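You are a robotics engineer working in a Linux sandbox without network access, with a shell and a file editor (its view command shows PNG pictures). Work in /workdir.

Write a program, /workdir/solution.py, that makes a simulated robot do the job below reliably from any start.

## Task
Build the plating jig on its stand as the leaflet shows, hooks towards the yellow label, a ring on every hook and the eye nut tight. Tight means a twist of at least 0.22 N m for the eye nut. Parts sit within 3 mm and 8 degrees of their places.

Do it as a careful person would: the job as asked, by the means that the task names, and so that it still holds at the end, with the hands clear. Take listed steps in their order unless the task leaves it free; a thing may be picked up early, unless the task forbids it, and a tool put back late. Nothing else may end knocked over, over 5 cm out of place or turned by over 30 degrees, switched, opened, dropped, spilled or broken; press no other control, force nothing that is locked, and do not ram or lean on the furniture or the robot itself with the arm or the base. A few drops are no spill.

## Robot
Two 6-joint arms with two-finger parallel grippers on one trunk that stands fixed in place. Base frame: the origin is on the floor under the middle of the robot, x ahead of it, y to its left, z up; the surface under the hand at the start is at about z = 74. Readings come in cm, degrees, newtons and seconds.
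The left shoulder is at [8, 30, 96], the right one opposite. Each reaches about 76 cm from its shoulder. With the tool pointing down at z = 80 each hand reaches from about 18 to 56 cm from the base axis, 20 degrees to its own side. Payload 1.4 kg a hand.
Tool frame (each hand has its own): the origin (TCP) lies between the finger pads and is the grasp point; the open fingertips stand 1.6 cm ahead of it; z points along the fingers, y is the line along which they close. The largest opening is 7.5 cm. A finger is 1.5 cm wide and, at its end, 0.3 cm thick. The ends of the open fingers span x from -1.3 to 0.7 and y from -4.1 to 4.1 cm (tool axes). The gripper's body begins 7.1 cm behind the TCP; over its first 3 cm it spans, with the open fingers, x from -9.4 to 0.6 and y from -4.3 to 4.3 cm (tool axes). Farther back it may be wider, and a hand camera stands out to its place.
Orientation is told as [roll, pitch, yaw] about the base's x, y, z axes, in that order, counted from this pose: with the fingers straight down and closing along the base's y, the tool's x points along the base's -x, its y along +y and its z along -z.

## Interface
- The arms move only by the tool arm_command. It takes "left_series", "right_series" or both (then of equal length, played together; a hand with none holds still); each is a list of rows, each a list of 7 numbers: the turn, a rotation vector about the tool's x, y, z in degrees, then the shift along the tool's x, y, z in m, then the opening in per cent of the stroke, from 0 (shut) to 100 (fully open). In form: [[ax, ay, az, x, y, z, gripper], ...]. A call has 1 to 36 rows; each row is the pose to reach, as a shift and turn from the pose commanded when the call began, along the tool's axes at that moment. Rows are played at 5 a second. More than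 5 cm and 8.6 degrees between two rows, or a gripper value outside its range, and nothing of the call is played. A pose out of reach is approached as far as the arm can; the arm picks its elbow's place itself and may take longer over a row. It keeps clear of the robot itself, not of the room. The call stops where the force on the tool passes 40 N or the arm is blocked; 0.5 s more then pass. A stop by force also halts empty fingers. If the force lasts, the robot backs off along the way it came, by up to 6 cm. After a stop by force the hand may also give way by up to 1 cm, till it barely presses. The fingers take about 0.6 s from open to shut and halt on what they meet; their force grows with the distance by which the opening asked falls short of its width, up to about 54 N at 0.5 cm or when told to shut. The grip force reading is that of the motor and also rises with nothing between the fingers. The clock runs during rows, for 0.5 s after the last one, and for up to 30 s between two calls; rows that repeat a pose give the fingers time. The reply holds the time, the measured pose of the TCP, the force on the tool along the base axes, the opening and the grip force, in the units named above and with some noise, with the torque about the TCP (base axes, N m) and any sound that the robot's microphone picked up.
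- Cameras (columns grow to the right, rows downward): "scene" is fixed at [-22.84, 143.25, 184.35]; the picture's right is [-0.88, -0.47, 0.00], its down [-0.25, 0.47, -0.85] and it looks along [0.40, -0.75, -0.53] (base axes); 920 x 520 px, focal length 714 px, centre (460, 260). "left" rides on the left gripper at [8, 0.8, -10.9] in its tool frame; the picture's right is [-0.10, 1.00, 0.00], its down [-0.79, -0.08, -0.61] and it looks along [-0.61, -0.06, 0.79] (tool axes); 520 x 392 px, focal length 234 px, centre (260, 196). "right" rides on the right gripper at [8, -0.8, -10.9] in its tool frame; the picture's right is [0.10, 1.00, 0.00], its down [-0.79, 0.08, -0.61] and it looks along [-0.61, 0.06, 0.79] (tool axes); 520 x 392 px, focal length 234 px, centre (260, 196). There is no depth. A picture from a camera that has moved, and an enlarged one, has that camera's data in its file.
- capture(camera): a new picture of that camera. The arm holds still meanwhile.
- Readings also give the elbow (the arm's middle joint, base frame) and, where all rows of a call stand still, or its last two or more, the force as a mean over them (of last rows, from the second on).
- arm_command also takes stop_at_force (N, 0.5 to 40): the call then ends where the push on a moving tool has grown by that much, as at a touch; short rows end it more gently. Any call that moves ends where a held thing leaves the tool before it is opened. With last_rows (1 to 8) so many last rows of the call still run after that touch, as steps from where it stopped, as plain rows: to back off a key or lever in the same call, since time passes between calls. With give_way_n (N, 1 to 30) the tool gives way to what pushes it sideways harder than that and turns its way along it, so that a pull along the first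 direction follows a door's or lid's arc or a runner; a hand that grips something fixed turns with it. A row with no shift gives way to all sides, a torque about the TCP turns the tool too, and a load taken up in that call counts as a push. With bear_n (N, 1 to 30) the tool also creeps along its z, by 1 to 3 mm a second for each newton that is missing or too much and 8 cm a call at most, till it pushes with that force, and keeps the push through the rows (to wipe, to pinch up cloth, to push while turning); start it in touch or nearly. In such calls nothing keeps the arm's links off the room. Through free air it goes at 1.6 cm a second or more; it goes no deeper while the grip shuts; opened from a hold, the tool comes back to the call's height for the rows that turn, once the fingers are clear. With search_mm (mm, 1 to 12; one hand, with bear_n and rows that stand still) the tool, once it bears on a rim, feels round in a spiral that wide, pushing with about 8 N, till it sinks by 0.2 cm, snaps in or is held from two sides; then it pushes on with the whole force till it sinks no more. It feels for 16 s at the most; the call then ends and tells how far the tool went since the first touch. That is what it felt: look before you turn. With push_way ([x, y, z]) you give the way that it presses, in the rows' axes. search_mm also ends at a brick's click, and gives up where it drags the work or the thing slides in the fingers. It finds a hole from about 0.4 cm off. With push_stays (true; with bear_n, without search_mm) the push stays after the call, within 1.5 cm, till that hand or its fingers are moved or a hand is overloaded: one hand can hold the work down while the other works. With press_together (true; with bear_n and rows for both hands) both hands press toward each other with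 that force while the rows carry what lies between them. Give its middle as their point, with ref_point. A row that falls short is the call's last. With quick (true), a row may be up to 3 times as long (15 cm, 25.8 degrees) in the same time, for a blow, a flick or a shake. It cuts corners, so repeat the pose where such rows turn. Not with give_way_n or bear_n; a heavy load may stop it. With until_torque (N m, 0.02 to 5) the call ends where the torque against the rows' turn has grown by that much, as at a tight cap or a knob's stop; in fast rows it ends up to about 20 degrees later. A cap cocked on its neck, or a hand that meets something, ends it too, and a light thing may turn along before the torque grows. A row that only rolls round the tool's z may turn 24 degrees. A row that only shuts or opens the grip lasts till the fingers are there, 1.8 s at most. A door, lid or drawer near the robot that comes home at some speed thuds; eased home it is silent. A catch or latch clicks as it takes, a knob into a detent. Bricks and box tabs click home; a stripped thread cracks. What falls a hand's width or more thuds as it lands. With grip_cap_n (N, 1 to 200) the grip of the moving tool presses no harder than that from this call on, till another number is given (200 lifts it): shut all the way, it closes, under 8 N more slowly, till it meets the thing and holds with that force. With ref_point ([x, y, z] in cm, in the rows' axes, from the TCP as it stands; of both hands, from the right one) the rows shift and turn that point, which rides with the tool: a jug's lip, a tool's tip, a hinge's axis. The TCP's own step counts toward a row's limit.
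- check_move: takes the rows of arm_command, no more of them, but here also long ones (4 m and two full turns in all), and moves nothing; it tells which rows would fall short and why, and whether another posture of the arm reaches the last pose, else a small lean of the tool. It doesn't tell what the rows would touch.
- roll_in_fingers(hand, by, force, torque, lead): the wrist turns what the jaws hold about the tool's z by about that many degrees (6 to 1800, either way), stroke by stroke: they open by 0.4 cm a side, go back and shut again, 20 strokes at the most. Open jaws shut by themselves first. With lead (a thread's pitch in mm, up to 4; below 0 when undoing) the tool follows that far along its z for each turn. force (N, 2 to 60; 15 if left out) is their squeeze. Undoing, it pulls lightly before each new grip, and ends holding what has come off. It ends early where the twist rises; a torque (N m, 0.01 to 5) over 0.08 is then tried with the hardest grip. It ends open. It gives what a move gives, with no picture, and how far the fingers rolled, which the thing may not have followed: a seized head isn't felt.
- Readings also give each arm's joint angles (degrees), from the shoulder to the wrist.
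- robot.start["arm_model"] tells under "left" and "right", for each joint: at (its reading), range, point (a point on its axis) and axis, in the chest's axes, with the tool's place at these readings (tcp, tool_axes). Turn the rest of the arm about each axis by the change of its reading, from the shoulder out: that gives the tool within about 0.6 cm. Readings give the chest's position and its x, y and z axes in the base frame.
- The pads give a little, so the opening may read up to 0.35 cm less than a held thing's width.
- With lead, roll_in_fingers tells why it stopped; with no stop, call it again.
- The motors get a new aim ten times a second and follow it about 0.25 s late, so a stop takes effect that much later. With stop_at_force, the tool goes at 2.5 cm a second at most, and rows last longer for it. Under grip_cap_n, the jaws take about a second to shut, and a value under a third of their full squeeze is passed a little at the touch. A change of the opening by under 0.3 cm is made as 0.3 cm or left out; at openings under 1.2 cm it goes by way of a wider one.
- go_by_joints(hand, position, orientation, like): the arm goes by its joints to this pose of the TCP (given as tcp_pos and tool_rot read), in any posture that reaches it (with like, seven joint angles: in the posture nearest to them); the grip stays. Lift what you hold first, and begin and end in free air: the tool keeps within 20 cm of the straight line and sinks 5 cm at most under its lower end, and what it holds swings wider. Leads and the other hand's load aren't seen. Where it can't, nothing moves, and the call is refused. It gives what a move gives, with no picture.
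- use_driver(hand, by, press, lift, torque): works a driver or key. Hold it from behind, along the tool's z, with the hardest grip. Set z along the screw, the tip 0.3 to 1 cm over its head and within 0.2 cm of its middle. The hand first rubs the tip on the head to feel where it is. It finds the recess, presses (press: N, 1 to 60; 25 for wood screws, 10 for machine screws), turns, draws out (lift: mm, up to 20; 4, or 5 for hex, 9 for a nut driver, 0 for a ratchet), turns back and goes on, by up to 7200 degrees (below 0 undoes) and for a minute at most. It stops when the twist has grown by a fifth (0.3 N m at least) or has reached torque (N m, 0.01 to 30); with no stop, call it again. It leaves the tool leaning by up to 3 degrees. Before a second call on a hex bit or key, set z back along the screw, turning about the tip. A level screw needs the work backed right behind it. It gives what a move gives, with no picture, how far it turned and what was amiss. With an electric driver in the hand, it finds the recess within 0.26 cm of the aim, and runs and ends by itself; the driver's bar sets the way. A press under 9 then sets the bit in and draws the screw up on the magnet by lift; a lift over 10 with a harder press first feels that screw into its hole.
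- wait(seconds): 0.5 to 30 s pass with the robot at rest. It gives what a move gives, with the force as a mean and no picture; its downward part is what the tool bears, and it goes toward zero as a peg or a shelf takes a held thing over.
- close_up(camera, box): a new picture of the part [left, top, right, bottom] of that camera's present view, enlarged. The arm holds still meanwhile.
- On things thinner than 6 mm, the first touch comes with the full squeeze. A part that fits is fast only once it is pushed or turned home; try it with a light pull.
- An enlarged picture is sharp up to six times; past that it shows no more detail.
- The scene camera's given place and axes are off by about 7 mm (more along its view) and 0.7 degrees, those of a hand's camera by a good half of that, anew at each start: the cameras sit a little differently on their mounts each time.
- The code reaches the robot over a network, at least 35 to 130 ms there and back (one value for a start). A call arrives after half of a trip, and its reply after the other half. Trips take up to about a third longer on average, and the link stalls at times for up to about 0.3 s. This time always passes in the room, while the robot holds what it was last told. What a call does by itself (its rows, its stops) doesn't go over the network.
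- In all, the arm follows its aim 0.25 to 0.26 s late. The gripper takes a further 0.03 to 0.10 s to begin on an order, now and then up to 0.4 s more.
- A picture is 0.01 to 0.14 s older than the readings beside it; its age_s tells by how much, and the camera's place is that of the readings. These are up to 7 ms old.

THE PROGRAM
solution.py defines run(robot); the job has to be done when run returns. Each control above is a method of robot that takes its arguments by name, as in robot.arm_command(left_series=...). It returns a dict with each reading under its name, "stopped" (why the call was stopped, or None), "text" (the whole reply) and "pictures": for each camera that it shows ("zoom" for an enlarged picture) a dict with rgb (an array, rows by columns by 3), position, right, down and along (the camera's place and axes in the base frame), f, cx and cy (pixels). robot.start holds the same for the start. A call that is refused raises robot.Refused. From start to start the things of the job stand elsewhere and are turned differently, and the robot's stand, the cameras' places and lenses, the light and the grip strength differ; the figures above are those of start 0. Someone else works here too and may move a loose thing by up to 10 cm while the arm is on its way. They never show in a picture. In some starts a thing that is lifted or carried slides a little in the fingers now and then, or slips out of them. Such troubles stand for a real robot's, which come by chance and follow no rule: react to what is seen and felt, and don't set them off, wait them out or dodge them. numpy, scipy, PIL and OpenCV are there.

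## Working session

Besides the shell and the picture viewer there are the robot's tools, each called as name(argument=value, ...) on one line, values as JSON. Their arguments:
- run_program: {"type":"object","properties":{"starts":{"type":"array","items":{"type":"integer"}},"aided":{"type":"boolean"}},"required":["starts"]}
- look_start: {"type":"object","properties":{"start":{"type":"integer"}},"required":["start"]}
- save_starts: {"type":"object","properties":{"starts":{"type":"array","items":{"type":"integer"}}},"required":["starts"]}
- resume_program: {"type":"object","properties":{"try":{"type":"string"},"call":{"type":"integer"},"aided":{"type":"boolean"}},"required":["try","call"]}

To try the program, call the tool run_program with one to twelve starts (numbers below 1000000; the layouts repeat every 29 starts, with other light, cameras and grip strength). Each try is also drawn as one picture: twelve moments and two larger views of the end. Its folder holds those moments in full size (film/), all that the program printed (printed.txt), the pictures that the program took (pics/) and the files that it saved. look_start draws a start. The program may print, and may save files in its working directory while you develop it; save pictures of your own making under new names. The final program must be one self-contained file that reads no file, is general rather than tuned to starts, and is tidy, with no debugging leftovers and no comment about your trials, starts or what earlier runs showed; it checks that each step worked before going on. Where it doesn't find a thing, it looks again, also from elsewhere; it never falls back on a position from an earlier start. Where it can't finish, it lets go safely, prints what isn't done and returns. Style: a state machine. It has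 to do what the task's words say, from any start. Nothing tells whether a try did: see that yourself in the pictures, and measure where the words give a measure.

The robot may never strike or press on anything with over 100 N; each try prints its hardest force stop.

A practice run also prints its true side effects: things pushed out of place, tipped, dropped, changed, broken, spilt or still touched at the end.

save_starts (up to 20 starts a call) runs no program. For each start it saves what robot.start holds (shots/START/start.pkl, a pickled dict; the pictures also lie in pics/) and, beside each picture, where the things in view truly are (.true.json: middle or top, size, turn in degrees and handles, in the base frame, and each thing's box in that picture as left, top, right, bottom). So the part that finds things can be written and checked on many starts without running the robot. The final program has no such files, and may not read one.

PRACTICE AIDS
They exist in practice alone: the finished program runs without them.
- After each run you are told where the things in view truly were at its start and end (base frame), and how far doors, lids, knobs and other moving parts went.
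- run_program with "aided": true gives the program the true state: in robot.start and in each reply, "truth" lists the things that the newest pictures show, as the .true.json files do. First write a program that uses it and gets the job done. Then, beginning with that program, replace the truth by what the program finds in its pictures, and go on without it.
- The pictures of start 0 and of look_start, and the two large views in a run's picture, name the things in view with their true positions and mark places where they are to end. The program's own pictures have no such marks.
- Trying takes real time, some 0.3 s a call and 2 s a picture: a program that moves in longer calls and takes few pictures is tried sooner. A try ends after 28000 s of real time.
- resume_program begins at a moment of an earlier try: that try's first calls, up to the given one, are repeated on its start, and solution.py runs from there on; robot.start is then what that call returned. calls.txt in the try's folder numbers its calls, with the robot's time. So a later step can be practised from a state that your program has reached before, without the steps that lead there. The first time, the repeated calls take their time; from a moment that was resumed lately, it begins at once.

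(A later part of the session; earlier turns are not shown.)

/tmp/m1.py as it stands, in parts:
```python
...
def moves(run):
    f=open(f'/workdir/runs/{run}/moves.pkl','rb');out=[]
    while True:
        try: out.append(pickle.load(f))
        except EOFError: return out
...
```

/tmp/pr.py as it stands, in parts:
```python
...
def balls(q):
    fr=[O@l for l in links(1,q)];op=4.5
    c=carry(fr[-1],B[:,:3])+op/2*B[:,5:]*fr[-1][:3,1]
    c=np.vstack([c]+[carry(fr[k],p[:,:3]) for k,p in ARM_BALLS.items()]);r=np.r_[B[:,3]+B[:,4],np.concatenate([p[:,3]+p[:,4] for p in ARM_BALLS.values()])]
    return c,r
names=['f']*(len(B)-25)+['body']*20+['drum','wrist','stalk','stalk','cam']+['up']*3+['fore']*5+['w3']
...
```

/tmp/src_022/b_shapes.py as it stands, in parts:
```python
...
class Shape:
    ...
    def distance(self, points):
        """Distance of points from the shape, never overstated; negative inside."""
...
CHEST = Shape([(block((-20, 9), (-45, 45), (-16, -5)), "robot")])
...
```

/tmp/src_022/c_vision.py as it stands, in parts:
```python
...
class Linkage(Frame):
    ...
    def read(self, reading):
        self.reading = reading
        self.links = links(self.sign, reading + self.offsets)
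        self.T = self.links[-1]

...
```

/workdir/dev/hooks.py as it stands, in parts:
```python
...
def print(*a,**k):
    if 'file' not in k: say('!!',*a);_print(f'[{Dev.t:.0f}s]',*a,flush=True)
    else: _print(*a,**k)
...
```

```bash
cd /workdir; sed -n 250,468p src/c_vision.py; cat dev/mock.py
```

```text
        return np.zeros(6)
    points, normals, paints = points[picked], normals[picked], paints[picked]
    root = np.linalg.cholesky(prior)
    slopes = view.slopes(points, normals, origin) @ root
    stiffness = slopes.T @ slopes / len(points)
    doubt = math.sqrt(np.trace(stiffness))
    if doubt < 1.0:
        return np.zeros(6)
    slim = shape.slim * view.focal / np.median(view.local(points)[:, 2])
    scale, kept = max(min(doubt / 1.5, slim), 1.5), 12
    if shape.pieces:
        rate = paint_rater(view, points, normals, paints, origin)
    else:
        rate, scale, kept = wire_rater(view, shape, T, others), min(scale, 4.0), 30
    tries = RANDOM.normal(size=(int(np.clip(400 * doubt / scale, 400, 2000)), 6)) * 1.3
    tries[0] = 0
    for _ in range(4 + int(math.log2(scale))):
        best = tries[np.argsort(0.008 * (tries ** 2).sum(1) - rate(tries @ root.T, scale))[:kept]]
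        jitter = np.linalg.cholesky(np.linalg.inv(3 * np.eye(6) + stiffness / (0.7 * scale) ** 2))
        tries = np.vstack([best, np.repeat(best, 20, 0) + RANDOM.normal(size=(20 * kept, 6)) @ jitter.T])
        scale = max(scale * 0.6, 1.5)
    return root @ best[0]


class Fit:
    """A shape's outline fitted to a picture, starting from a pose T with a prior on steps about its origin.

    The shape's own errors put a floor under the result's certainty, most of all along the line of sight.
    """

    def __init__(self, view, shape, T, others, prior):
        origin, self.quality, self.count, self.surprise = T[:3, 3], 0.0, 0, 0.0
        floor = spread(0.01, 0.1) + np.pad(np.outer(*[0.01 * (origin - view.eye)] * 2), (0, 3))
        self.step, self.pose = coarse_step(view, shape, T, others, prior + floor), T
        certainty = np.linalg.inv(prior + floor)
        for reach in (5, 4, 3, 2) if shape.pieces else (3, 3, 2):
            place = stepped(T, self.step, origin)
            points, normals, paints = outline(view, shape, place, others, 5.0)
            self.count = len(points)
            if self.count < 10:
                return
            pixels, sharp, (offsets, score) = view.project(points), np.isin(paints, SHARP), np.zeros((2, self.count))
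            if sharp.any():
                offsets[sharp], score[sharp] = find_sharp_edges(view, pixels[sharp], normals[sharp], reach)
            if not sharp.all():
                offsets[~sharp], score[~sharp] = find_edges(view, pixels[~sharp], normals[~sharp], paints[~sharp], reach)
            slopes = np.c_[view.slopes(points, normals, place[:3, 3]), np.ones(self.count)]
            noise = np.hypot(0.4, shape.rough * view.focal / view.local(points)[:, 2])
            base = np.zeros((7, 7))
            base[:6, :6], base[6, 6] = certainty, 1 / (0.7 * np.median(noise)) ** 2
            change = np.zeros(7)
            for _ in range(4):
                miss = offsets - slopes @ change
                trust = (score > 0.2) / (1 + (miss / np.maximum(0.5 * reach, 1.5 * noise)) ** 2) ** 2
                weights = trust / noise ** 2 * min(1.0, 30 / (trust.sum() + 1e-9))
                total = base + slopes.T @ (slopes * weights[:, None])
                change = np.linalg.solve(total, slopes.T @ (weights * offsets) - base @ np.r_[self.step, 0])
            self.step = np.r_[self.step[:3] + change[:3],
                              rotation_vector(rotation(change[3:6]) @ rotation(self.step[3:]))]
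        total = np.linalg.inv(np.linalg.inv(total)[:6, :6])
        self.pose, self.surprise = stepped(T, self.step, origin), self.step @ certainty @ self.step
        self.quality = np.mean((score > 0.2) & (np.abs(offsets - slopes @ change) < np.maximum(1.2, 1.5 * noise)))
        if not shape.pieces:
            inner = pixels - normals * 0.6 * shape.wire[1] * view.focal / view.local(points)[:, 2:]
            self.quality *= ramp(lookup(view.paint_map(shape.wire[2], 2), inner[None]).mean(), 0.1, 0.3)
        weight = 0.02 + 0.5 * ramp(self.quality, 0.45, 0.85) ** 2
        damping = weight * np.linalg.inv(np.eye(6) + weight * (total - certainty) @ floor)
        self.information, self.pull = damping @ (total - certainty), damping @ total @ self.step


# ---------------------------------------------------------------- what is believed about the poses

def skew(v):
    return np.array([[0, -v[2], v[1]], [v[2], 0, -v[0]], [-v[1], v[0], 0]])


class Belief:
    """Covariance of the errors of all frames, six numbers each."""

    def __init__(self):
        self.frames, self.covariance = [], np.zeros((0, 0))

    def enrol(self, frame):
        frame.slots = slice(len(self.covariance), len(self.covariance) + 6)
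        self.frames.append(frame)
        self.covariance = np.pad(self.covariance, (0, 6))

    def snapshot(self):
        return self.covariance.copy(), [(frame, dict(vars(frame))) for frame in self.frames]

    def restore(self, snapshot):
        self.covariance, self.frames = snapshot[0], [frame for frame, _ in snapshot[1]]
        for frame, state in snapshot[1]:
            vars(frame).update(state)

    def reset(self, frame, doubt):
        self.covariance[frame.slots] = self.covariance[:, frame.slots] = 0
        self.loosen(frame, doubt)

    def loosen(self, frame, doubt):
        self.covariance[frame.slots, frame.slots] += doubt

    def fade(self, frame, keep, doubt):
        """Lets a frame's offset fade towards zero and its covariance towards the given one."""
        frame.T = nudge(keep * step_of(frame.T))
        self.covariance[frame.slots] *= keep
        self.covariance[:, frame.slots] *= keep
        self.loosen(frame, doubt * (1 - keep ** 2))

    def relative(self, frame, reference, origin):
        """How the errors move a frame against another, about the origin, and the covariance of that."""
        effect = frame.effect(origin) - reference.effect(origin)
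        return effect, effect @ self.covariance @ effect.T + spread(0.01, 0.02)

    def absorb(self, frame, camera, fit):
        """Takes in a fit of a frame's pose against a camera."""
        T = frame.world()
        effect, prior = self.relative(frame, camera, T[:3, 3])
        posterior = np.linalg.inv(np.linalg.inv(prior) + fit.information)
        wanted = inverse(camera.world()) @ stepped(T, posterior @ fit.pull, T[:3, 3])
        gain = self.covariance @ effect.T @ np.linalg.inv(prior)
        self.covariance -= gain @ (prior - posterior) @ gain.T
        self.covariance = (self.covariance + self.covariance.T) / 2
        for _ in range(2 if np.linalg.norm(fit.step[3:]) > 0.02 else 1):
            goal, now = camera.world() @ wanted, frame.world()
            errors = gain @ np.r_[goal[:3, 3] - now[:3, 3], rotation_vector(goal[:3, :3] @ now[:3, :3].T)]
            for each in self.frames:
                each.correct(errors[each.slots])


class Frame:
    """An uncertain pose on a parent frame; None is the world."""

    kind = "hand"

    def __init__(self, belief, parent, T, doubt):
        self.belief = belief
        belief.enrol(self)
        self.put(parent, T, doubt)

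    def put(self, parent, T, doubt):
        self.parent, self.T = parent, T
        self.belief.reset(self, doubt)

    def world(self):
        return self.T if self.parent is None else self.parent.world() @ self.T

    def correct(self, errors):
        self.T = self.T @ nudge(errors)

    def own_effect(self, origin):
        T = self.world()
        R = T[:3, :3]
        return np.block([[R, skew(T[:3, 3] - origin) @ R], [np.zeros((3, 3)), R]])

    def effect(self, origin):
        """This frame's step about the origin, in world axes, per error of every frame."""
        effect = np.zeros((6, len(self.belief.covariance))) if self.parent is None else self.parent.effect(origin)
        effect[:, self.slots] = self.own_effect(origin)
        return effect


class Linkage(Frame):
    """An arm from its base to its tool; its errors are the offsets of the joint readings."""

    def __init__(self, belief, base, sign, reading):
        self.sign, self.offsets = sign, np.zeros(6)
        super().__init__(belief, base, np.eye(4), np.diag(np.radians([1.5, 1.0, 1.5, 2.0, 2.5, 3.0]) ** 2))
        self.read(reading)

    def read(self, reading):
        self.reading = reading
        self.links = links(self.sign, reading + self.offsets)
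        self.T = self.links[-1]

    def correct(self, errors):
        self.offsets = self.offsets + np.degrees(errors)
        self.read(self.reading)

    def own_effect(self, origin):
        base, senses = self.parent.world(), (-self.sign, 1, 1, 1, self.sign, self.sign)
        columns = []
        for link, axis, sense in zip(self.links, JOINT_AXES, senses):
            T = base @ link
            columns.append(np.r_[np.cross(T[:3, 3] - origin, T[:3, axis]), T[:3, axis]] * sense)
        return np.array(columns).T


class Thing(Frame):
    """A frame with a shape. Its slack tells how far it may have moved on its parent since it was last seen."""

    def __init__(self, belief, kind, parent, T, doubt):
        self.kind, self.shape, self.last_fit, self.tries = kind, SHAPES[kind], None, Counter()
        super().__init__(belief, parent, T, doubt)

    def put(self, parent, T, doubt, slack=None):
        super().put(parent, T, doubt)
        self.slack = doubt if slack is None else slack
        self.lost = self.sought = self.guessed = self.propped = False

    def lose(self, last_seen):
        self.put(None, last_seen, spread(1.0, 10.0))
        self.lost = True

    def support(self):
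        return "table" if self.parent is None else self.parent.kind

    def stir(self, share):
        self.belief.loosen(self, self.slack * share ** 2)

    def corners(self):
        return carry(self.world(), self.shape.corners)


def in_own_axes(doubt, T):
    """A covariance of steps in a parent's frame, as one of steps of the thing at T."""
    back = T[:3, :3].T
    adjoint = np.block([[back, -back @ skew(T[:3, 3])], [np.zeros((3, 3)), back]])
    return adjoint @ doubt @ adjoint.T
# offline dry run: ideal arms, no pictures.  usage: [F=failure rate] [V=1] python dev/mock.py layouts...
import sys,glob,pickle,time,os
src=''.join(open(f).read() for f in sorted(glob.glob('/workdir/src/*.py')))
open('/tmp/mock_src%d.py'%os.getpid(),'w').write(src)
exec(compile(src,'/tmp/mock_src%d.py'%os.getpid(),'exec'))
np.set_printoptions(precision=1,suppress=True,linewidth=200)
LAY=pickle.load(open('/workdir/dev/lay.pkl','rb'));START=pickle.load(open('/workdir/shots/0/start.pkl','rb'))
V=int(os.environ.get('V',0));F=float(os.environ.get('F',0));NOISE=float(os.environ.get('N',0))
class R:
    start=START
    class Refused(Exception):pass
class M: t=0;pics=0;b=None;state='';worst={};rng=None
def play(self,aims,**o):
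    aims=np.array(aims);M.t+=len(aims)/5+0.7
    b=M.b.bench;p=M.b.plan
    out=[p.thing] if p is not None and M.state not in('reach','bring') else []
    g=b.giver;near=M.state=='part_hands' or (M.state=='recover')
    c=b.clearance(self,aims,left_out=out,opening=self.width if self.opening==0 else self.opening,alone=near).min()
    if c<M.worst.get(M.state,(0.0,))[0]: M.worst[M.state]=(round(c,2),p and p.thing.kind[:2])
    self.aim=self.joints=self.reading=aims[-1].copy();self.linkage.read(self.joints)
    self.width=self.opening if self.opening>0 else p.hold.width
    tight=M.b.wound>1150
    self.reply={'stopped':None,'text':'',self.side+'_wrist_torque':[0,0,0.5 if tight else 0.1]}
    if self.load is not None and M.rng.random()<F/4: self.width=0;self.check_load()
    return not(o.get('until_torque') and tight)
SOFTNESS[:]=0;Hand.play=play;Hand.learn_lag=lambda *a:None;Hand.anchor=lambda s:None
def look(self,hand,things,*a,**k):
    M.pics+=1
    for t in things:
        if NOISE and t.parent is hand.tool and M.state=='grasp': t.T=nudge(NOISE*M.rng.normal(size=6)*([.15,.03,.15,.06,.06,.04] if t.kind in RING_KINDS else [.1,.02,.1,.01,.03,.01]))@t.T
        if F and t.support()=='bar' and M.state=='check_ring' and M.rng.random()<0.1: t.T=t.T@turn('z',10)
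    return [M.rng.random()>=F for t in things]
Bench.look=look;Bench.fit_fingers=lambda *a:None
def scan(self,hand,points,fallen):
    M.pics+=1
    for kind in self.missing():
        if M.rng.random()<0.5:
            t=Thing(self.belief,kind,None,shift(*points.mean(0)),ON_TABLE);t.lost=True
            rests=resting(kind,True);rest=rests[M.rng.integers(len(rests)) if kind!='bar' else 0]
            sp=M.b.planner.free_spots(t,5,rest);t.put(None,sp[-1],ON_TABLE);self.things.append(t)
            if V: print('   found',kind,t.T[:3,3],t.T[:3,2])
Bench.scan=scan
def stand_of(l): r=min(LAY[l]['large ring']);return np.array([r[0]+13.1,r[1]+22.2])
def build(l,seed):
    rng=M.rng=np.random.default_rng(seed)
    b=M.b=Builder(R());be=b.bench;s=stand_of(l)
    for h in be.hands:
        h.lag[:]=0;h.aim=h.joints=h.reading=PARKED.copy();h.linkage.read(h.joints)
        if NOISE: h.base.T=h.base.T@nudge(rng.normal(size=6)*[.4,.4,.4,.008,.008,.008]);h.linkage.offsets=rng.normal(size=6)*[1,.7,1,1.5,1.5,2];h.linkage.read(h.joints)
    def add(kind,x,y,yaw):
        t=Thing(be.belief,kind,None,shift(x,y,TABLE)@turn('z',yaw)@resting(kind)[0],ON_TABLE);be.things.append(t);return t
    add('stand',*s,0);rack=add('rack',*(s+[-6.8,-30]),0)
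    be.things+=[Thing(be.belief,k,rack,T,IN_SLOT) for k,T in RING_SLOTS]
    add('leaflet',*(s+([13.5,-rng.uniform(15,28)] if seed%2 else [12,-17])),0 if seed%2 else -20)
    for x,y,a in LAY[l]['hook bar']:
        T=shift(x,y)@turn('z',a+90)@shift(1.15);add('bar',T[0,3],T[1,3],a+90)
    for x,y,a in LAY[l]['spacer tube']: add('tube',x,y,a)
    spots=[np.array(t[:2])-stand_of(k) for k in range(28) for t in LAY[k]['spacer tube']]+[(-24,-32),(-23,-43),(-20,-20)]*6
    for kind in ['tube']*(3-len(LAY[l]['spacer tube']))+['bar']*(3-len(LAY[l]['hook bar']))+['washer','nut']:
        for _ in range(999):
            p=s+spots[rng.integers(len(spots))] if kind!='bar' else s+[rng.uniform(-25,10),rng.uniform(25,40)]
            pts=np.array([[*p,TABLE+0.7]]) if kind!='bar' else np.array([[p[0],p[1]+d,TABLE+.7] for d in(-12,-6,0,6,12)])
            if p[0]>23 and (kind=='bar' or min(np.hypot(p[0]-6,p[1]-30),np.hypot(p[0]-6,p[1]+30))<67) and min(sh.distance(carry(inverse(T),pts)).min() for sh,T in be.solids())>4:break
        add(kind,*p,rng.uniform(0,360)*(kind!='bar'))
    b.begin();b.survey=b.choose;return b
def traced(name):
    f=getattr(Builder,name)
    def g(self):
        M.state=name;t=time.process_time()
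        try: r=f(self)
        finally: M.cpu[name]=M.cpu.get(name,0)+time.process_time()-t
        if name in('put_aside','give_up','search'): M.seq.append('<'+name+'>')
        if r is not None and r.__name__=='reach':
            p=self.plan;tag={'offer':'=','check_ring':'^'}.get(name,'')+p.hand.side[0].upper()+p.thing.kind[:2]+('' if p.berth.anchor else '~' if p.hold.lifts else '>');M.seq.append(tag)
            if V: print(tag,p.thing.world()[:3,3],(p.thing.world()@p.grasp)[:3,2],p.hold.cost,p.berth.place()[:3,3],'t',round(M.t))
            if len(M.seq)>90: return None
        return r
    g.__name__=name;setattr(Builder,name,g)
for n in 'search choose give_up reach grasp pull offer part_hands bring thread slide hang straighten seat set_down put_aside release check check_ring face_nut wind tighten inspect recover finish'.split(): traced(n)
if __name__=='__main__':
  for a in sys.argv[1:]:
    l,_,seed=a.partition(':');l=int(l);M.t=M.pics=0;M.worst={};M.cpu={};M.seq=[]
    b=build(l,int(seed or l));print('---',l,stand_of(l));b.run()
    print(' '.join(M.seq),'| t',round(M.t),'pics',M.pics,M.worst,{k:round(v) for k,v in M.cpu.items() if v>3},flush=True)
```

```bash
cd /workdir; python /tmp/pr.py | head -90
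```

```text
Counter({"the arm would meet the robot's body": 221})
6.7 f [17.1 22.2 98.2] [ 75.9 -32.6 139.5  69.9 144.2   9.9]
6.0 f [17.4 33.4 97.8] [-54.6 -28.  141.7  69.4  38.4   2.6]
4.2 cam [13.1 31.2 97.1] [-16.  -21.9 143.7  41.2  95.5   8.8]
3.6 cam [ 8.7 -2.6 96.5] [ 96.8   7.6 121.5 -16.8 120.1 -17.9]
3.6 f [15.8 13.6 94.7] [102.7 -24.2 138.9  58.7 145.2   7.7]
3.5 f [18.1 26.9 93. ] [-13.9 -49.2 142.8  71.5  83.8  90.3]
3.5 cam [ 0.2 -3.7 96.4] [ 96.8  11.6 107.2  16.8 131.7  33.5]
3.2 f [11.8 44.5 95.6] [-94.7 -25.5 147.5  73.   29.6   3.1]
2.8 f [19.1 37.  91.9] [-32.1  -9.5 142.1  49.7  66.2   5.1]
2.4 f [18.8 18.  85.5] [ 16.4  12.  151.5  18.1  60.5 -96.6]
2.4 body [18.7  9.6 84.3] [ 47.5  15.  144.4  11.6  93.4 -71.8]
2.4 f [18.8  2.3 86.5] [ 48.2  21.7 132.8  13.2  64.8 -63.7]
2.4 f [18.8  6.1 80.6] [ 44.3  29.6 147.8 -33.3  42.9 -33.5]
2.3 f [18.7 21.7 83.1] [ 33.3   3.7 156.4  10.9  86.2 -51.7]
2.3 f [18.7 42.5 82.6] [ -41.1   21.5  138.3   38.6   69.4 -109.9]
2.2 f [18.6 -5.9 84.6] [ 60.8  34.8 109.   32.2  82.9 -45.7]
2.2 f [18.6  9.4 81.5] [ 40.   21.9 157.  -35.1  55.  -19.7]
2.2 f [18.6 25.  82.9] [ 17.3  -0.5 160.1  17.8 107.5  96.6]
2.2 f [12.8 33.3 93.3] [-34.5 -33.9 135.8  79.7  81.3   9.8]
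2.2 f [18.6  8.  82.2] [ 46.8  18.2 147.8 -12.3  67.6 -20. ]
2.1 f [18.5 -4.3 85.2] [ 56.6  29.5 123.6   8.6  69.7 -52.5]
2.1 f [18.5 -0.1 85.6] [ 53.3  19.9 139.8  -6.4  73.5 -52.5]
2.1 f [18.5  7.1 82.5] [ 56.7  27.1 126.3  23.8  86.4 -27.7]
2.0 f [18.4 32.7 83.5] [ -0.9   1.  158.9  21.3  82.4 -90. ]
2.0 f [18.4 12.9 83.5] [ 49.9  17.9 137.8  22.   87.2 -32.7]
2.0 f [18.4 17.9 83.5] [ 41.6  11.8 146.6  19.3  87.1 -40.5]
2.0 f [18.4 43.3 82.7] [-47.7  11.3 148.6  12.8  84.   34.4]
2.0 f [12.4 34.1 93.2] [-28.3 -34.1 135.8  77.3  89.6 -33.7]
1.8 f [18.2 -9.5 85.6] [ 62.   38.7 101.9  30.2  75.2 -52.9]
1.8 f [18.2 32.5 82.4] [ -2.2   3.6 160.4  14.9  82.7 -82.5]
1.8 f [18.2 17.  85.7] [ 14.4   7.8 162.    0.2  53.4 -81.2]
1.7 f [18.1  8.6 85.6] [ 40.8  14.1 145.7   6.   64.5 -82. ]
1.7 f [18.1 18.8 86.9] [ 10.7   5.5 156.5  19.1  58.2 -88.1]
1.7 f [18.1 -0.6 82.2] [ 59.2  29.5 125.9   0.9  68.5 -25.9]
1.7 f [18.1 17.7 86.3] [  13.8   18.2  149.9   21.2   46.9 -102.6]
1.6 f [15.1 35.4 92.8] [-35.  -49.9 140.8  72.8 101.1  26.9]
1.6 f [18.   7.9 85.6] [ 44.1   8.9 149.9   8.3  76.9 -46.4]
1.6 f [18.  24.4 82. ] [  2.7   5.7 164.1   3.8  45.4 -77.6]
1.5 f [17.9 -3.9 84.5] [ 59.1  28.6 123.1  18.2  78.6 -36.8]
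1.5 wrist [21.  17.1 92.4] [ 40.8   9.9 163.3 -29.3  68.5 -26.6]
1.5 f [17.9  5.9 83.9] [ 49.3  21.7 134.6  21.1  79.8 -65.5]
1.4 f [17.8  4.5 86.5] [ 46.2  14.5 147.3  -3.8  64.6 -54.6]
1.4 cam [18.3 28.1 87.9] [ 38.4  15.6 146.2  17.5  91.5 -23.9]
1.4 body [17.7 -0.8 87.3] [ 67.7  17.1 131.5  -2.6 101.5 -11.4]
1.4 f [17.8 -5.1 83.4] [ 64.1  31.5 115.8  28.   92.7 -32.6]
1.2 wrist [20.  36.4 93.9] [-24.7  -3.2 163.7  11.5  70.6 -93.9]
1.2 f [17.6 43.7 83.1] [-44.2  24.1 135.5  34.5  85.8 -71.4]
1.1 body [17.4 20.  86. ] [ 20.1 -10.  168.7  -1.9  77.3 -97.2]
1.1 cam [17.2 30.  77.9] [  1.7  16.5 166.7 -35.1  46.2 -18.7]
1.1 cam [18.  26.9 83.1] [ 39.5   7.3 159.4 -10.1  81.  -24.1]
1.0 f [17.4 45.5 82.6] [-50.8  20.8 138.6  24.4  89.2 -56. ]
1.0 body [17.3 43.7 83.2] [ -52.3   22.   140.2   35.1   57.5 -105.9]
1.0 cam [17.9 10.  81.9] [ 57.7  25.7 132.8 -10.8  75.1   0.7]
1.0 wrist [20.4 22.  92.4] [ 29.    5.1 162.    7.1 104.7 -51.3]
0.9 cam [17.8  7.4 84.7] [ 50.4   7.1 139.8  37.3 137.3 105.2]
0.9 wrist [20.4 22.3 92.1] [ 28.3   4.6 165.7  -7.8  97.  -95.6]
0.8 stalk [16.1 46.6 90.5] [-34.3  11.6 141.3  40.2  81.2 -70.5]
0.8 f [16.  26.3 91.2] [ 19.7 -28.9 137.4  71.3  77.8 -18.3]
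0.8 cam [16.3  3.  77.7] [ 65.2  40.  115.   12.4 140.4  44.9]
0.8 cam [16.6 -1.8 77.9] [ 63.4  40.8 108.1  40.8 140.4  91.6]
0.8 wrist [20.  27.4 92.9] [ 10.4  -3.3 169.1  -1.   75.8 -70.1]
0.7 cam [17.6 42.4 84.6] [-28.4  24.6 134.6  24.1  64.1 -35.2]
0.7 cam [17.6 15.7 81.9] [ 48.   54.8 107.7  54.  145.4  43.6]
0.7 wrist [20.1 -7.4 92.4] [ 69.3  38.2 113.6 -12.2  89.4 -19.1]
0.7 cam [17.6  8.8 84.6] [ 40.9  25.7 128.2  22.7 109.6  56.8]
0.6 cam [17.5 38.6 83. ] [-12.6  33.8 133.2  42.6  51.  -55.7]
0.6 cam [ 17.5 -13.   85.8] [ 58.1  52.2 121.4 -47.2  82.8 112.6]
0.6 cam [17.  -0.6 78.4] [ 57.9  42.2 109.1  58.8 126.8 115.5]
0.5 cam [17.4 16.8 84.5] [ 34.4  25.1 137.5   0.8  65.4  15.2]
0.5 cam [17.4 -4.9 84.7] [ 62.9  46.1  89.4  24.6 100.3  33.9]
[-5.6 -3.4 -1.3  0.1  1.   2.1  6.7]
```

View /workdir/start0/pics/000_scene.png

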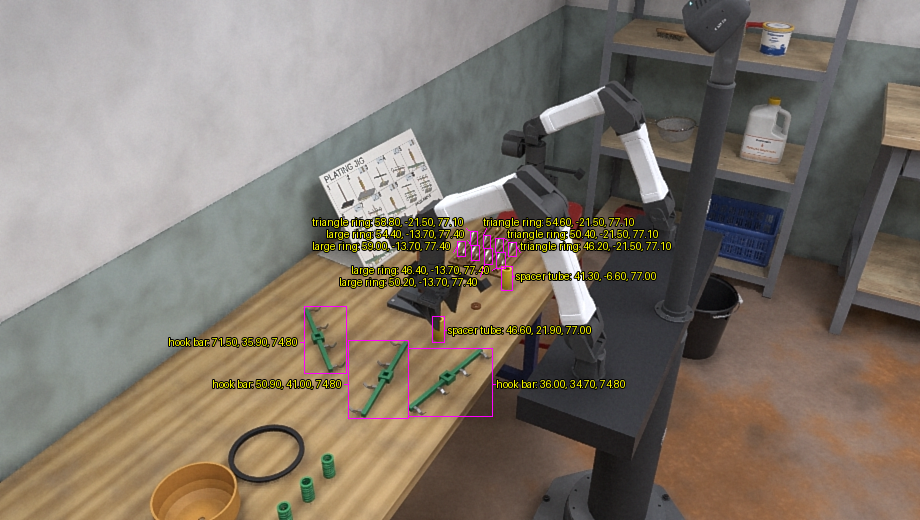

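```bash
cd /workdir; grep -n "did not get there\|no free way\|out of reach" runs/022_start1*/log.txt | grep '!!' | head -40; cat /tmp/m1.py
```

```text
runs/022_start132/log.txt:875:[914s c509] !! bring: there is no free way
runs/022_start132/log.txt:879:[924s c510] !! bring: there is no free way
runs/022_start132/log.txt:883:[934s c511] !! bring: there is no free way
runs/022_start132/log.txt:999:[1069s c574] !! backing out: a pose is out of reach
runs/022_start134/log.txt:580:[584s c334] !! hang: a pose is out of reach
runs/022_start134/log.txt:582:[584s c334] !! backing out: a pose is out of reach
runs/022_start134/log.txt:606:[623s c348] !! backing out: a pose is out of reach
runs/022_start135/log.txt:838:[971s c480] !! backing out: a pose is out of reach
runs/022_start136/log.txt:928:[981s c547] !! seat: a pose is out of reach
runs/022_start136/log.txt:930:[981s c547] !! backing out: a pose is out of reach
runs/022_start136/log.txt:931:[981s c547] !! backing out: a pose is out of reach
runs/022_start136/log.txt:932:[981s c547] !! backing out: a pose is out of reach
runs/022_start136/log.txt:937:[989s c549] !! offer: there is no free way
runs/022_start136/log.txt:942:[1005s c550] !! offer: there is no free way
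runs/022_start136/log.txt:947:[1017s c551] !! offer: there is no free way
runs/022_start136/log.txt:954:[1031s c552] !! bring: there is no free way
runs/022_start136/log.txt:958:[1039s c553] !! bring: there is no free way
runs/022_start136/log.txt:962:[1044s c554] !! bring: there is no free way
runs/022_start136/log.txt:966:[1048s c555] !! bring: there is no free way
runs/022_start136/log.txt:970:[1053s c556] !! bring: there is no free way
runs/022_start136/log.txt:974:[1059s c557] !! bring: there is no free way
runs/022_start136/log.txt:978:[1064s c558] !! bring: there is no free way
runs/022_start136/log.txt:982:[1069s c559] !! bring: there is no free way
runs/022_start136/log.txt:986:[1074s c560] !! bring: there is no free way
runs/022_start136/log.txt:990:[1079s c561] !! bring: there is no free way
runs/022_start137/log.txt:879:[920s c497] !! hang: a pose is out of reach
runs/022_start137/log.txt:951:[1026s c541] !! backing out: a pose is out of reach
runs/022_start138/log.txt:869:[956s c500] !! seat: a pose is out of reach
runs/022_start138/log.txt:871:[956s c500] !! backing out: a pose is out of reach
runs/022_start138/log.txt:872:[956s c500] !! backing out: a pose is out of reach
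runs/022_start138/log.txt:873:[956s c500] !! backing out: a pose is out of reach
runs/022_start138/log.txt:876:[958s c501] !! bring: there is no free way
runs/022_start138/log.txt:880:[964s c502] !! bring: there is no free way
runs/022_start138/log.txt:884:[971s c503] !! bring: there is no free way
runs/022_start138/log.txt:888:[977s c504] !! bring: there is no free way
runs/022_start138/log.txt:892:[985s c505] !! bring: there is no free way
runs/022_start138/log.txt:896:[991s c506] !! bring: there is no free way
runs/022_start138/log.txt:900:[999s c507] !! bring: there is no free way
runs/022_start138/log.txt:904:[1005s c508] !! bring: there is no free way
runs/022_start138/log.txt:910:[1012s c509] !! bring: there is no free way
import pickle,sys,numpy as np
np.set_printoptions(precision=1,suppress=True,linewidth=200)
def moves(run):
    f=open(f'/workdir/runs/{run}/moves.pkl','rb');out=[]
    while True:
        try: out.append(pickle.load(f))
        except EOFError: return out
if __name__=='__main__':
    for m in moves(sys.argv[1]):
        if int(sys.argv[2])<=m['call']<=int(sys.argv[3]):
            print(m['call'],m['side'],m['state'],len(m['goals']),'before',m['before'],'goal',m['goals'][-1],'now',m['joints'],'aim',m['aim'])
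            if len(sys.argv)>4: print(m['goals'][::3])
```

```bash
cd /workdir; grep -n "STOPPED\|out of reach:" runs/022_start1*/log.txt | grep -v "held thing" | cut -c1-260 | head -50
```

```text
runs/022_start131/log.txt:1099:[1302s c655] STOPPED stopped in row 20 (left hand): the torque grew by the amount asked; the commanded pose is now the measured one
runs/022_start131/log.txt:1112:[1314s c665] STOPPED stopped in row 4 (left hand): the torque grew by the amount asked; the commanded pose is now the measured one
runs/022_start131/log.txt:1154:[1397s c696] STOPPED stopped in row 16 (left hand): the torque grew by the amount asked; the commanded pose is now the measured one
runs/022_start132/log.txt:1258:[1441s c734] STOPPED stopped in row 3 (left hand): the torque grew by the amount asked; the commanded pose is now the measured one
runs/022_start132/log.txt:1285:[1486s c754] STOPPED stopped in row 3 (left hand): the torque grew by the amount asked; the commanded pose is now the measured one
runs/022_start132/log.txt:1305:[1519s c769] STOPPED stopped in row 23 (left hand): the torque grew by the amount asked; the commanded pose is now the measured one
runs/022_start133/log.txt:1083:[1263s c636] STOPPED stopped in row 19 (left hand): the torque grew by the amount asked; the commanded pose is now the measured one
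runs/022_start133/log.txt:1118:[1327s c662] STOPPED stopped in row 23 (left hand): the torque grew by the amount asked; the commanded pose is now the measured one
runs/022_start134/log.txt:1183:[1287s c683] STOPPED stopped in row 27 (left hand): the torque grew by the amount asked; the commanded pose is now the measured one
runs/022_start134/log.txt:1203:[1321s c698] STOPPED stopped in row 4 (left hand): the torque grew by the amount asked; the commanded pose is now the measured one
runs/022_start134/log.txt:1279:[1488s c753] STOPPED stopped in row 19 (left hand): the torque grew by the amount asked; the commanded pose is now the measured one
runs/022_start134/log.txt:1298:[1515s c769] STOPPED stopped in row 6 (left hand): the torque grew by the amount asked; the commanded pose is now the measured one
runs/022_start135/log.txt:964:[1123s c555] STOPPED stopped in row 4 (left hand): the torque grew by the amount asked; the commanded pose is now the measured one
runs/022_start135/log.txt:1055:[1340s c621] STOPPED stopped in row 26 (left hand): the torque grew by the amount asked; the commanded pose is now the measured one
runs/022_start135/log.txt:1073:[1362s c636] STOPPED stopped in row 4 (left hand): the torque grew by the amount asked; the commanded pose is now the measured one
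runs/022_start135/log.txt:1088:[1378s c648] STOPPED stopped in row 3 (left hand): the torque grew by the amount asked; the commanded pose is now the measured one
runs/022_start136/log.txt:992:[1092s c562] STOPPED stopped in row 22 (left hand): the force on the tool changed by as much as was asked; the commanded pose now lies on the row's line, as far along as the tool got
runs/022_start137/log.txt:1053:[1150s c603] STOPPED stopped in row 10 (left hand): the torque grew by the amount asked; the commanded pose is now the measured one
runs/022_start137/log.txt:1066:[1163s c613] STOPPED stopped in row 8 (left hand): the torque grew by the amount asked; the commanded pose is now the measured one
runs/022_start137/log.txt:1156:[1364s c678] STOPPED stopped in row 18 (left hand): the torque grew by the amount asked; the commanded pose is now the measured one
runs/022_start137/log.txt:1186:[1404s c702] STOPPED stopped in row 16 (left hand): the torque grew by the amount asked; the commanded pose is now the measured one
runs/022_start137/log.txt:1214:[1442s c724] STOPPED stopped in row 17 (left hand): the torque grew by the amount asked; the commanded pose is now the measured one
runs/022_start137/log.txt:1228:[1455s c735] STOPPED stopped in row 4 (left hand): the torque grew by the amount asked; the commanded pose is now the measured one
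runs/022_start138/log.txt:940:[1069s c517] STOPPED stopped in row 16 (left hand): the force on the tool changed by as much as was asked; the commanded pose now lies on the row's line, as far along as the tool got
runs/022_start139/log.txt:971:[980s c556] STOPPED stopped in row 8 (left hand): the torque grew by the amount asked; the commanded pose is now the measured one
runs/022_start139/log.txt:984:[992s c566] STOPPED stopped in row 5 (left hand): the torque grew by the amount asked; the commanded pose is now the measured one
runs/022_start139/log.txt:1075:[1200s c632] STOPPED stopped in row 25 (left hand): the torque grew by the amount asked; the commanded pose is now the measured one
```

```bash
cd /workdir; grep -n '!!' runs/022_start1{31,39,41}/log.txt | cut -c1-220 | head -70; grep -n '>>' runs/022_start1{31,39,41}/log.txt | grep -i "reach" | cut -c1-300 | head -20
```

```text
runs/022_start131/log.txt:954:[1098s c561] !! anchoring the left arm: a move was refused: it found no way there; nothing moved
runs/022_start131/log.txt:960:[1102s c564] !! grasp: the fingers did not get round the washer
runs/022_start131/log.txt:1198:[1426s c722] !! The jig is built.
runs/022_start139/log.txt:748:[755s c435] !! reach: the small ring is not as it was seen
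runs/022_start139/log.txt:911:[935s c524] !! reach: the nut is not as it was seen
runs/022_start139/log.txt:933:[952s c536] !! thread: the nut does not show over the stud
runs/022_start139/log.txt:941:[954s c539] !! thread: the nut does not show over the stud
runs/022_start139/log.txt:1127:[1247s c669] !! The jig is built.
runs/022_start141/log.txt:158:[147s c103] !! reach: the bar does not show before the hand
runs/022_start141/log.txt:434:[428s c256] !! reach: the arm did not get there: out of its reach
runs/022_start141/log.txt:441:[429s c258] !! reach: the arm did not get there: out of its reach
runs/022_start141/log.txt:448:[431s c260] !! reach: the arm did not get there: out of its reach
runs/022_start141/log.txt:455:[433s c262] !! reach: the arm did not get there: out of its reach
runs/022_start141/log.txt:462:[434s c264] !! reach: the arm did not get there: out of its reach
runs/022_start141/log.txt:469:[436s c266] !! reach: the arm did not get there: out of its reach
runs/022_start141/log.txt:476:[438s c268] !! reach: the arm did not get there: out of its reach
runs/022_start141/log.txt:483:[439s c270] !! reach: the arm did not get there: out of its reach
runs/022_start141/log.txt:490:[441s c272] !! reach: the arm did not get there: out of its reach
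runs/022_start141/log.txt:512:[458s c283] !! Not done: 2 x bar, 1 x tube, 1 x washer, 1 x nut
runs/022_start131/log.txt:945:[1094s c555]   >> left hand out of reach, approached as far as the arm can: row 28 (row 28: the arm would meet the robot's body; short by 0.8 cm and 1.0 degrees)
runs/022_start131/log.txt:947:[1096s c557]   >> left hand out of reach, approached as far as the arm can: row 1 (row 1: the arm would meet the robot's body; short by 1.5 cm and 2.0 degrees)
runs/022_start131/log.txt:951:[1098s c560]   >> left hand out of reach, approached as far as the arm can: row 3 (row 3: the arm would meet the robot's body; short by 1.2 cm and 1.0 degrees)
runs/022_start131/log.txt:956:[1101s c563]   >> left hand out of reach, approached as far as the arm can: row 1 (row 1: the arm would meet the robot's body; short by 1.2 cm and 1.0 degrees)
runs/022_start131/log.txt:958:[1102s c564]   >> left hand out of reach, approached as far as the arm can: row 1 (row 1: the arm would meet the robot's body; short by 2.5 cm and 1.0 degrees)
runs/022_start139/log.txt:916:[938s c525]   >> left hand out of reach, approached as far as the arm can: row 9 (row 9: the arm would meet the robot's body; short by 0.6 cm and 1.0 degrees)
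runs/022_start141/log.txt:432:[428s c256]   >> left hand out of reach, approached as far as the arm can: row 9 (row 9: the arm would meet the robot's body; short by 0.8 cm and 1.0 degrees)
runs/022_start141/log.txt:439:[429s c258]   >> left hand out of reach, approached as far as the arm can: row 1 (row 1: the arm would meet the robot's body; short by 1.2 cm and 2.0 degrees)
runs/022_start141/log.txt:446:[431s c260]   >> left hand out of reach, approached as far as the arm can: row 1 (row 1: the arm would meet the robot's body; short by 1.1 cm and 1.0 degrees)
runs/022_start141/log.txt:453:[433s c262]   >> left hand out of reach, approached as far as the arm can: row 1 (row 1: the arm would meet the robot's body; short by 1.9 cm and 2.0 degrees)
runs/022_start141/log.txt:460:[434s c264]   >> left hand out of reach, approached as far as the arm can: row 1 (row 1: the arm would meet the robot's body; short by 1.9 cm and 2.0 degrees)
runs/022_start141/log.txt:467:[436s c266]   >> left hand out of reach, approached as far as the arm can: row 1 (row 1: the arm would meet the robot's body; short by 1.9 cm and 2.0 degrees)
runs/022_start141/log.txt:474:[438s c268]   >> left hand out of reach, approached as far as the arm can: row 1 (row 1: the arm would meet the robot's body; short by 1.9 cm and 2.0 degrees)
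runs/022_start141/log.txt:481:[439s c270]   >> left hand out of reach, approached as far as the arm can: row 1 (row 1: the arm would meet the robot's body; short by 1.9 cm and 2.0 degrees)
runs/022_start141/log.txt:488:[441s c272]   >> left hand out of reach, approached as far as the arm can: row 1 (row 1: the arm would meet the robot's body; short by 1.9 cm and 2.0 degrees)
```

```bash
cd /workdir; cat > /tmp/pr2.py <<'E'
exec(open('/tmp/pr.py').read().replace("__name__=='__main__'","False"))
sys.path.insert(0,'/tmp');from m1 import moves
for run,calls in (('022_start131',(555,557,560,563,564)),('022_start139',(525,)),('022_start141',(256,258))):
    for m in moves(run):
        if m['call'] in calls:
            for q,l in ((m['joints'],'now'),(m['goals'][-1],'goal'),(m['aim'],'aim')):
                c,r=balls(q);d=CHEST.distance(c-[6,0,96])-r;k=np.argsort(d)[:1]
                print(run,m['call'],m['side'],m['state'],l,q,[(names[i],c[i],round(d[i],1)) for i in k])
E
python /tmp/pr2.py; sed -n 425,440p runs/022_start141/log.txt | cut -c1-200;  sed -n 940,962p runs/022_start131/log.txt | cut -c1-200
```

```text
Counter({"the arm would meet the robot's body": 221})
022_start131 555 left reach now [ 62.3  23.7 124.4  -8.3  97.2  12.8] [('cam', array([18. ,  3.9, 84.7]), np.float64(1.1))]
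022_start131 555 left reach goal [ 63.   23.8 125.7  -9.9  97.3  11.9] [('cam', array([17.7,  4.2, 84.2]), np.float64(0.8))]
022_start131 555 left reach aim [ 63.7  25.  126.5 -11.1  98.1  11. ] [('cam', array([17.4,  4.5, 83.4]), np.float64(0.5))]
022_start131 557 left reach now [ 62.3  23.6 124.5  -8.6  97.2  12.7] [('cam', array([18. ,  3.9, 84.7]), np.float64(1.1))]
022_start131 557 left reach goal [ 63.   23.8 125.7  -9.9  97.3  11.9] [('cam', array([17.7,  4.2, 84.2]), np.float64(0.8))]
022_start131 557 left reach aim [ 63.9  25.1 126.7 -11.3  98.2  10.7] [('cam', array([17.3,  4.6, 83.3]), np.float64(0.4))]
022_start131 560 left grasp now [ 62.8  25.9 123.9 -10.   97.9  13.2] [('cam', array([17.9,  3.4, 83.7]), np.float64(1.0))]
022_start131 560 left grasp goal [ 63.3  30.  122.1 -12.2  99.7  15. ] [('cam', array([17.9,  2.3, 82.1]), np.float64(1.0))]
022_start131 560 left grasp aim [ 63.   25.9 123.9 -10.   98.   13.4] [('cam', array([17.8,  3.3, 83.7]), np.float64(0.9))]
022_start131 563 left grasp now [ 63.7  34.1 119.  -13.8 101.4  16.6] [('cam', array([18.3,  0.7, 80.8]), np.float64(1.4))]
022_start131 563 left grasp goal [ 63.   33.5 120.1 -13.4 100.2  15.7] [('cam', array([18.3,  1.6, 80.8]), np.float64(1.4))]
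022_start131 563 left grasp aim [ 62.4  34.8 119.2 -14.8  99.4  14.7] [('cam', array([19. ,  1.2, 80.4]), np.float64(2.1))]
022_start131 564 left grasp now [ 63.8  34.1 119.  -13.8 101.6  16.7] [('cam', array([18.2,  0.6, 80.8]), np.float64(1.3))]
022_start131 564 left grasp goal [ 63.   33.5 120.1 -13.4 100.2  15.7] [('cam', array([18.3,  1.6, 80.8]), np.float64(1.4))]
022_start131 564 left grasp aim [ 62.   34.4 119.6 -14.5  99.1  14.3] [('cam', array([19.1,  1.6, 80.5]), np.float64(2.2))]
022_start139 525 left reach now [ 64.3  38.   96.8  19.5 123.4  58.4] [('cam', array([17.8, -9.3, 84.9]), np.float64(0.9))]
022_start139 525 left reach goal [ 64.1  37.7  97.3  19.6 122.8  58. ] [('cam', array([17.7, -9. , 84.9]), np.float64(0.8))]
022_start139 525 left reach aim [ 63.4  39.1  98.2  20.3 121.7  57.1] [('cam', array([17.5, -7.8, 83.8]), np.float64(0.6))]
022_start141 256 left reach now [ 48.3  18.2 137.4   3.  126.9  52. ] [('cam', array([18.1,  8.8, 82.1]), np.float64(1.2))]
022_start141 256 left reach goal [ 50.2  18.4 138.8   4.3 128.5  55.7] [('cam', array([16.9,  8.8, 81.5]), np.float64(-0.0))]
022_start141 256 left reach aim [ 48.5  18.2 137.5   3.  127.   52.2] [('cam', array([18. ,  8.7, 82.1]), np.float64(1.1))]
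022_start141 258 left reach now [ 48.3  18.3 137.5   3.4 127.3  52.6] [('cam', array([18.1,  8.8, 82. ]), np.float64(1.2))]
022_start141 258 left reach goal [ 50.1  18.5 138.9   4.1 128.5  55.8] [('cam', array([16.9,  8.8, 81.5]), np.float64(-0.0))]
022_start141 258 left reach aim [ 48.4  18.3 137.5   3.3 127.3  52.7] [('cam', array([18. ,  8.8, 82. ]), np.float64(1.1))]
[425s c254]   mv l 8 at [51.23 12.67 90.45] miss [ 0.05  0.09 -0.04] 0.4 F [3.7, -0.9, -1.3] w 4.1 0.0
[425s c254] == check cpu 59
[425s c255]   p121 l f506 stand ok q0.95 n41 s1 [ 0.14 -0.13 -0.07  0.08 -0.03  0.04]
[425s c255]   p121 l f506 tube ok q0.97 n103 s3 [ 0.09  0.03  0.16  0.06 -0.29 -0.14]
[425s c255] == choose cpu 59
[425s c255]   plan left bar [36.09 11.68 74.01] z [ 0.67  0.18 -0.72] cost 0.20 w 2.8 to [55.15 12.5  89.15]
[425s c255] == reach cpu 59
[428s c256]   >> left hand out of reach, approached as far as the arm can: row 9 (row 9: the arm would meet the robot's body; short by 0.8 cm and 1.0 degrees)
[428s c256]   mv l 10 at [32.74  9.98 79.35] miss [ 1.28 -0.41  0.58] 1.6 F [1.4, -0.9, -0.2] w 4.79 0.1
[428s c256] !! reach: the arm did not get there: out of its reach
[428s c256] == recover cpu 59
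[428s c256] == choose cpu 59
[428s c256]   plan left bar [36.09 11.68 74.01] z [ 0.67  0.18 -0.72] cost 0.20 w 2.8 to [55.15 12.5  89.15]
[428s c256] == reach cpu 59
[429s c258]   >> left hand out of reach, approached as far as the arm can: row 1 (row 1: the arm would meet the robot's body; short by 1.2 cm and 2.0 degrees)
[429s c258]   mv l 3 at [32.7  10.14 79.32] miss [ 1.28 -0.28  0.6 ] 1.0 F [0.5, -1.9, 0.1] w 4.79 0.0
[1080s c553]   p226 l f684 small ring ok q0.84 n103 s1 [-0.11 -0.03  0.12 -0.04  0.28  0.03]
[1080s c553] == choose cpu 141
[1080s c553]   plan left washer [28.51 -7.43 74.25] z [ 0.38 -0.43 -0.82] cost 0.35 w 2.8 to [48.39 23.39 98.73]
[1080s c553] == reach cpu 141
[1087s c554]   mv r 24 at [ 18.41 -37.75 104.2 ] miss [-0.02 -0.06 -0.01] 0.2 F [1.4, 1.1, 1.6] w 1.66 0.1
[1094s c555]   >> left hand out of reach, approached as far as the arm can: row 28 (row 28: the arm would meet the robot's body; short by 0.8 cm and 1.0 degrees)
[1094s c555]   mv l 26 at [27.13 -5.4  79.44] miss [ 0.5  -0.11  0.43] 1.5 F [0.9, -0.3, 1.3] w 4.84 0.1
[1096s c557]   >> left hand out of reach, approached as far as the arm can: row 1 (row 1: the arm would meet the robot's body; short by 1.5 cm and 2.0 degrees)
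[1096s c557]   mv l 2 at [27.17 -5.47 79.5 ] miss [ 0.54 -0.18  0.5 ] 1.4 F [-0.5, 1.0, 0.0] w 4.84 0.0
[1096s c558]   p227 l f1159 washer ok q1.00 n106 s1 [ 0.05 -0.07  0.04 -0.14 -0.13  4.29]
[1096s c558] == grasp cpu 143
[1098s c560]   >> left hand out of reach, approached as far as the arm can: row 3 (row 3: the arm would meet the robot's body; short by 1.2 cm and 1.0 degrees)
[1098s c560]   mv l 5 at [27.18 -5.75 78.47] miss [-0.43  0.8   1.58] 2.0 F [-1.9, 4.0, 1.6] w 4.84 0.0
[1098s c561]   p228 l f1159 washer ok q1.00 n108 s1 [ 0.08  0.07 -0.05  0.03 -0.13  1.63]
[1098s c561] !! anchoring the left arm: a move was refused: it found no way there; nothing moved
[1100s c562]   mv l 8 at [28.41 -7.96 75.75] miss [ 0.1  -0.8   0.09] 1.1 F [-0.9, 4.2, 2.0] w 4.84 0.0
[1101s c563]   >> left hand out of reach, approached as far as the arm can: row 1 (row 1: the arm would meet the robot's body; short by 1.2 cm and 1.0 degrees)
[1101s c563]   mv l 9 at [28.42 -8.02 75.83] miss [ 0.12 -0.85  0.18] 1.4 F [1.6, -0.5, -0.9] w 4.84 0.0
[1102s c564]   >> left hand out of reach, approached as far as the arm can: row 1 (row 1: the arm would meet the robot's body; short by 2.5 cm and 1.0 degrees)
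[1102s c564]   mv l 9 at [28.43 -8.02 75.85] miss [ 0.14 -0.84  0.2 ] 1.5 F [1.7, -0.9, -1.2] w 4.84 0.0
[1102s c564] !! grasp: the fingers did not get round the washer
[1102s c564] == recover cpu 143
[1103s c565]   grip (4.8, 3) 4.84 0.1
```

```bash
cd /workdir; grep -n '!!\|plan \|== search' runs/022_start130/log.txt | cut -c1-170 | head -70; echo; sed -n 862,892p runs/022_start132/log.txt | cut -c1-170
```

```text
51:[38s c28]   plan left tube [43.9   4.66 77.  ] z [ 0.85  0.04 -0.53] cost 0.00 w 2.8 to [44.46 18.66 78.59]
91:[80s c53]   plan left bar [38.6  49.86 74.  ] z [ 0.77  0.01 -0.64] cost 0.20 w 2.8 to [44.05 18.69 81.59]
106:[97s c63] !! bring: the bar slipped out
109:[97s c63] == search cpu 9
121:[106s c70]   plan left bar [42.61 44.71 75.33] z [ 0.8  -0.17 -0.57] cost 0.20 w 2.8 to [44.11 18.75 81.59]
138:[125s c81] !! bring: the bar slipped out
141:[125s c81] == search cpu 12
159:[132s c93]   plan left bar [25.47 27.14 74.  ] z [ 0. -0. -1.] cost 0.00 w 2.8 to [33.49 46.12 74.  ]
182:[159s c107]   plan left bar [33.43 45.96 74.  ] z [ 0.69 -0.33 -0.64] cost 0.20 w 2.8 to [43.83 18.63 81.59]
231:[211s c138]   plan right large ring [30.27 -3.57 77.34] z [-0.   -0.17 -0.98] cost 0.13 w 0.49 to [40.34  6.73 80.31]
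275:[251s c162]   plan left large ring [34.59 -3.73 77.33] z [ 0.   -0.87 -0.5 ] cost 0.30 w 0.49 to [41.94 30.74 80.34]
330:[324s c194]   plan left large ring [38.92 -3.6  77.33] z [ 0.   -0.42 -0.91] cost 0.13 w 0.49 to [41.75 22.87 80.36]
376:[387s c221]   plan right large ring [43.16 -3.57 77.34] z [ 0.26 -0.   -0.97] cost 0.06 w 0.49 to [41.27 14.82 80.37]
419:[423s c244]   plan left tube [35.69 31.65 77.  ] z [ 0.5   0.68 -0.53] cost 0.00 w 2.8 to [43.82 18.66 86.29]
459:[471s c269]   plan left bar [47.14 41.61 75.44] z [ 0.25 -0.5  -0.83] cost 0.00 w 2.8 to [36.25 45.43 74.  ]
463:[481s c271] !! reach: the bar is not as it was seen
466:[481s c271]   plan left bar [48.02 42.68 74.61] z [ 0.21 -0.44 -0.87] cost 0.00 w 2.8 to [39.43 49.06 74.  ]
491:[515s c287]   plan left bar [39.58 49.44 74.  ] z [ 0.73  0.04 -0.68] cost 0.20 w 2.8 to [43.77 18.52 89.3 ]
502:[536s c295] !! grasp: the bar is not between the fingers
507:[540s c297]   plan left bar [40.09 49.56 74.01] z [ 0.69 -0.02 -0.72] cost 0.20 w 2.8 to [43.76 18.54 89.3 ]
516:[551s c303] !! grasp: the bar is not between the fingers
521:[555s c305]   plan left bar [40.53 49.13 74.01] z [ 0.69 -0.02 -0.72] cost 0.20 w 2.8 to [43.79 18.58 89.3 ]
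531:[565s c312] !! grasp: the bar is not between the fingers
536:[568s c314]   plan left bar [40.71 48.82 74.01] z [ 0.77 -0.01 -0.64] cost 0.20 w 2.8 to [43.8  18.59 89.3 ]
540:[570s c316] !! reach: the bar is not as it was seen
543:[570s c316]   plan left bar [41.99 48.66 74.01] z [ 0.73 -0.01 -0.68] cost 0.20 w 2.8 to [43.8  18.59 89.3 ]
553:[580s c323] !! grasp: the bar is not between the fingers
558:[584s c325]   plan left bar [43.6  48.96 74.01] z [ 0.77 -0.01 -0.64] cost 0.20 w 2.8 to [43.79 18.59 89.3 ]
567:[591s c331] !! grasp: the bar is not between the fingers
572:[595s c333]   plan left bar [44.64 48.74 74.04] z [ 0.73 -0.02 -0.68] cost 0.20 w 2.8 to [43.8  18.61 89.3 ]
581:[602s c339] !! grasp: the bar is not between the fingers
586:[606s c341]   plan left bar [44.89 48.5  74.04] z [ 0.69 -0.02 -0.72] cost 0.20 w 2.8 to [43.81 18.62 89.3 ]
596:[616s c348] !! grasp: the bar is not between the fingers
619:[637s c359] !! Not done: 2 x bar, 1 x tube, 1 x washer, 1 x nut

[902s c501]   plan left bar [49.35 23.27 74.  ] z [ 0.5   0.58 -0.64] cost 0.20 w 2.8 to [59.46  3.55 96.8 ]
[902s c501] == reach cpu 121
[907s c502]   mv l 13 at [45.93 19.33 78.27] miss [-0.09 -0.02 -0.02] 0.4 F [2.3, -2.5, -2.2] w 4.78 0.1
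[907s c503]   p217 l f286 bar ok q0.86 n154 s3 [ 0.48  0.27 -0.06  0.08  0.23  1.02]
[907s c503] == grasp cpu 121
[909s c504]   mv l 5 at [47.7  20.79 76.74] miss [ 0.06 -0.1   0.03] 0.2 F [-2.5, -0.1, 1.4] w 4.78 0.2
[909s c505]   p218 l f234 bar ok q0.96 n135 s3 [ 0.05  0.2  -0.16 -0.22 -0.04 -0.23]
[911s c506]   mv l 6 at [48.25 21.85 75.66] miss [-0.14 -0.03 -0.05] 0.3 F [-2.1, -1.8, 5.0] w 4.77 0.0
[912s c507]   grip (0, 4) 2.76 56.4
[912s c507] == lift cpu 121
[914s c508]   mv l 6 at [48.24 21.75 78.59] miss [-0.1  -0.07  0.  ] 0.4 F [-0.8, 0.6, -4.6] w 2.76 56.8
[914s c509]   p219 l f234 bar ok q0.78 n134 s4 [ 0.02  0.   -0.06 -2.53  2.37 -0.29]
[914s c509] == bring cpu 121
[914s c509] !! bring: there is no free way
[914s c509] == recover cpu 130
[924s c510]   grip (0,) 2.76 57.1
[924s c510] == bring cpu 130
[924s c510] !! bring: there is no free way
[924s c510] == recover cpu 138
[934s c511]   grip (0,) 2.76 56.8
[934s c511] == bring cpu 138
[934s c511] !! bring: there is no free way
[934s c511] == recover cpu 147
[943s c512]   grip (0,) 2.76 56.5
[943s c512] == bring cpu 147
[950s c513]   mv l 22 at [ 57.27   3.33 103.69] miss [ 0.01 -0.25  0.09] 0.2 F [-6.9, 4.1, -4.7] w 2.76 56.7
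[950s c513] == thread cpu 148
[955s c515]   mv r 17 at [ 49.04 -15.86 108.78] miss [-0.03 -0.13 -0.04] 0.3 F [-4.8, 0.1, -3.3] w 1.73 0.1
[955s c516]   p220 l f757 stand ok q0.75 n60 s1 [ 0.13  0.08 -0.05 -0.07 -0.03 -0.12]
[955s c516]   p220 l f757 bar ok q0.77 n279 s0 [-0.08  0.    0.04  0.05 -0.71 -0.01]
[955s c517]   p221 r f1168 stand ok q0.96 n46 s3 [ 0.2   0.56 -0.19  0.01 -0.27  0.15]
```

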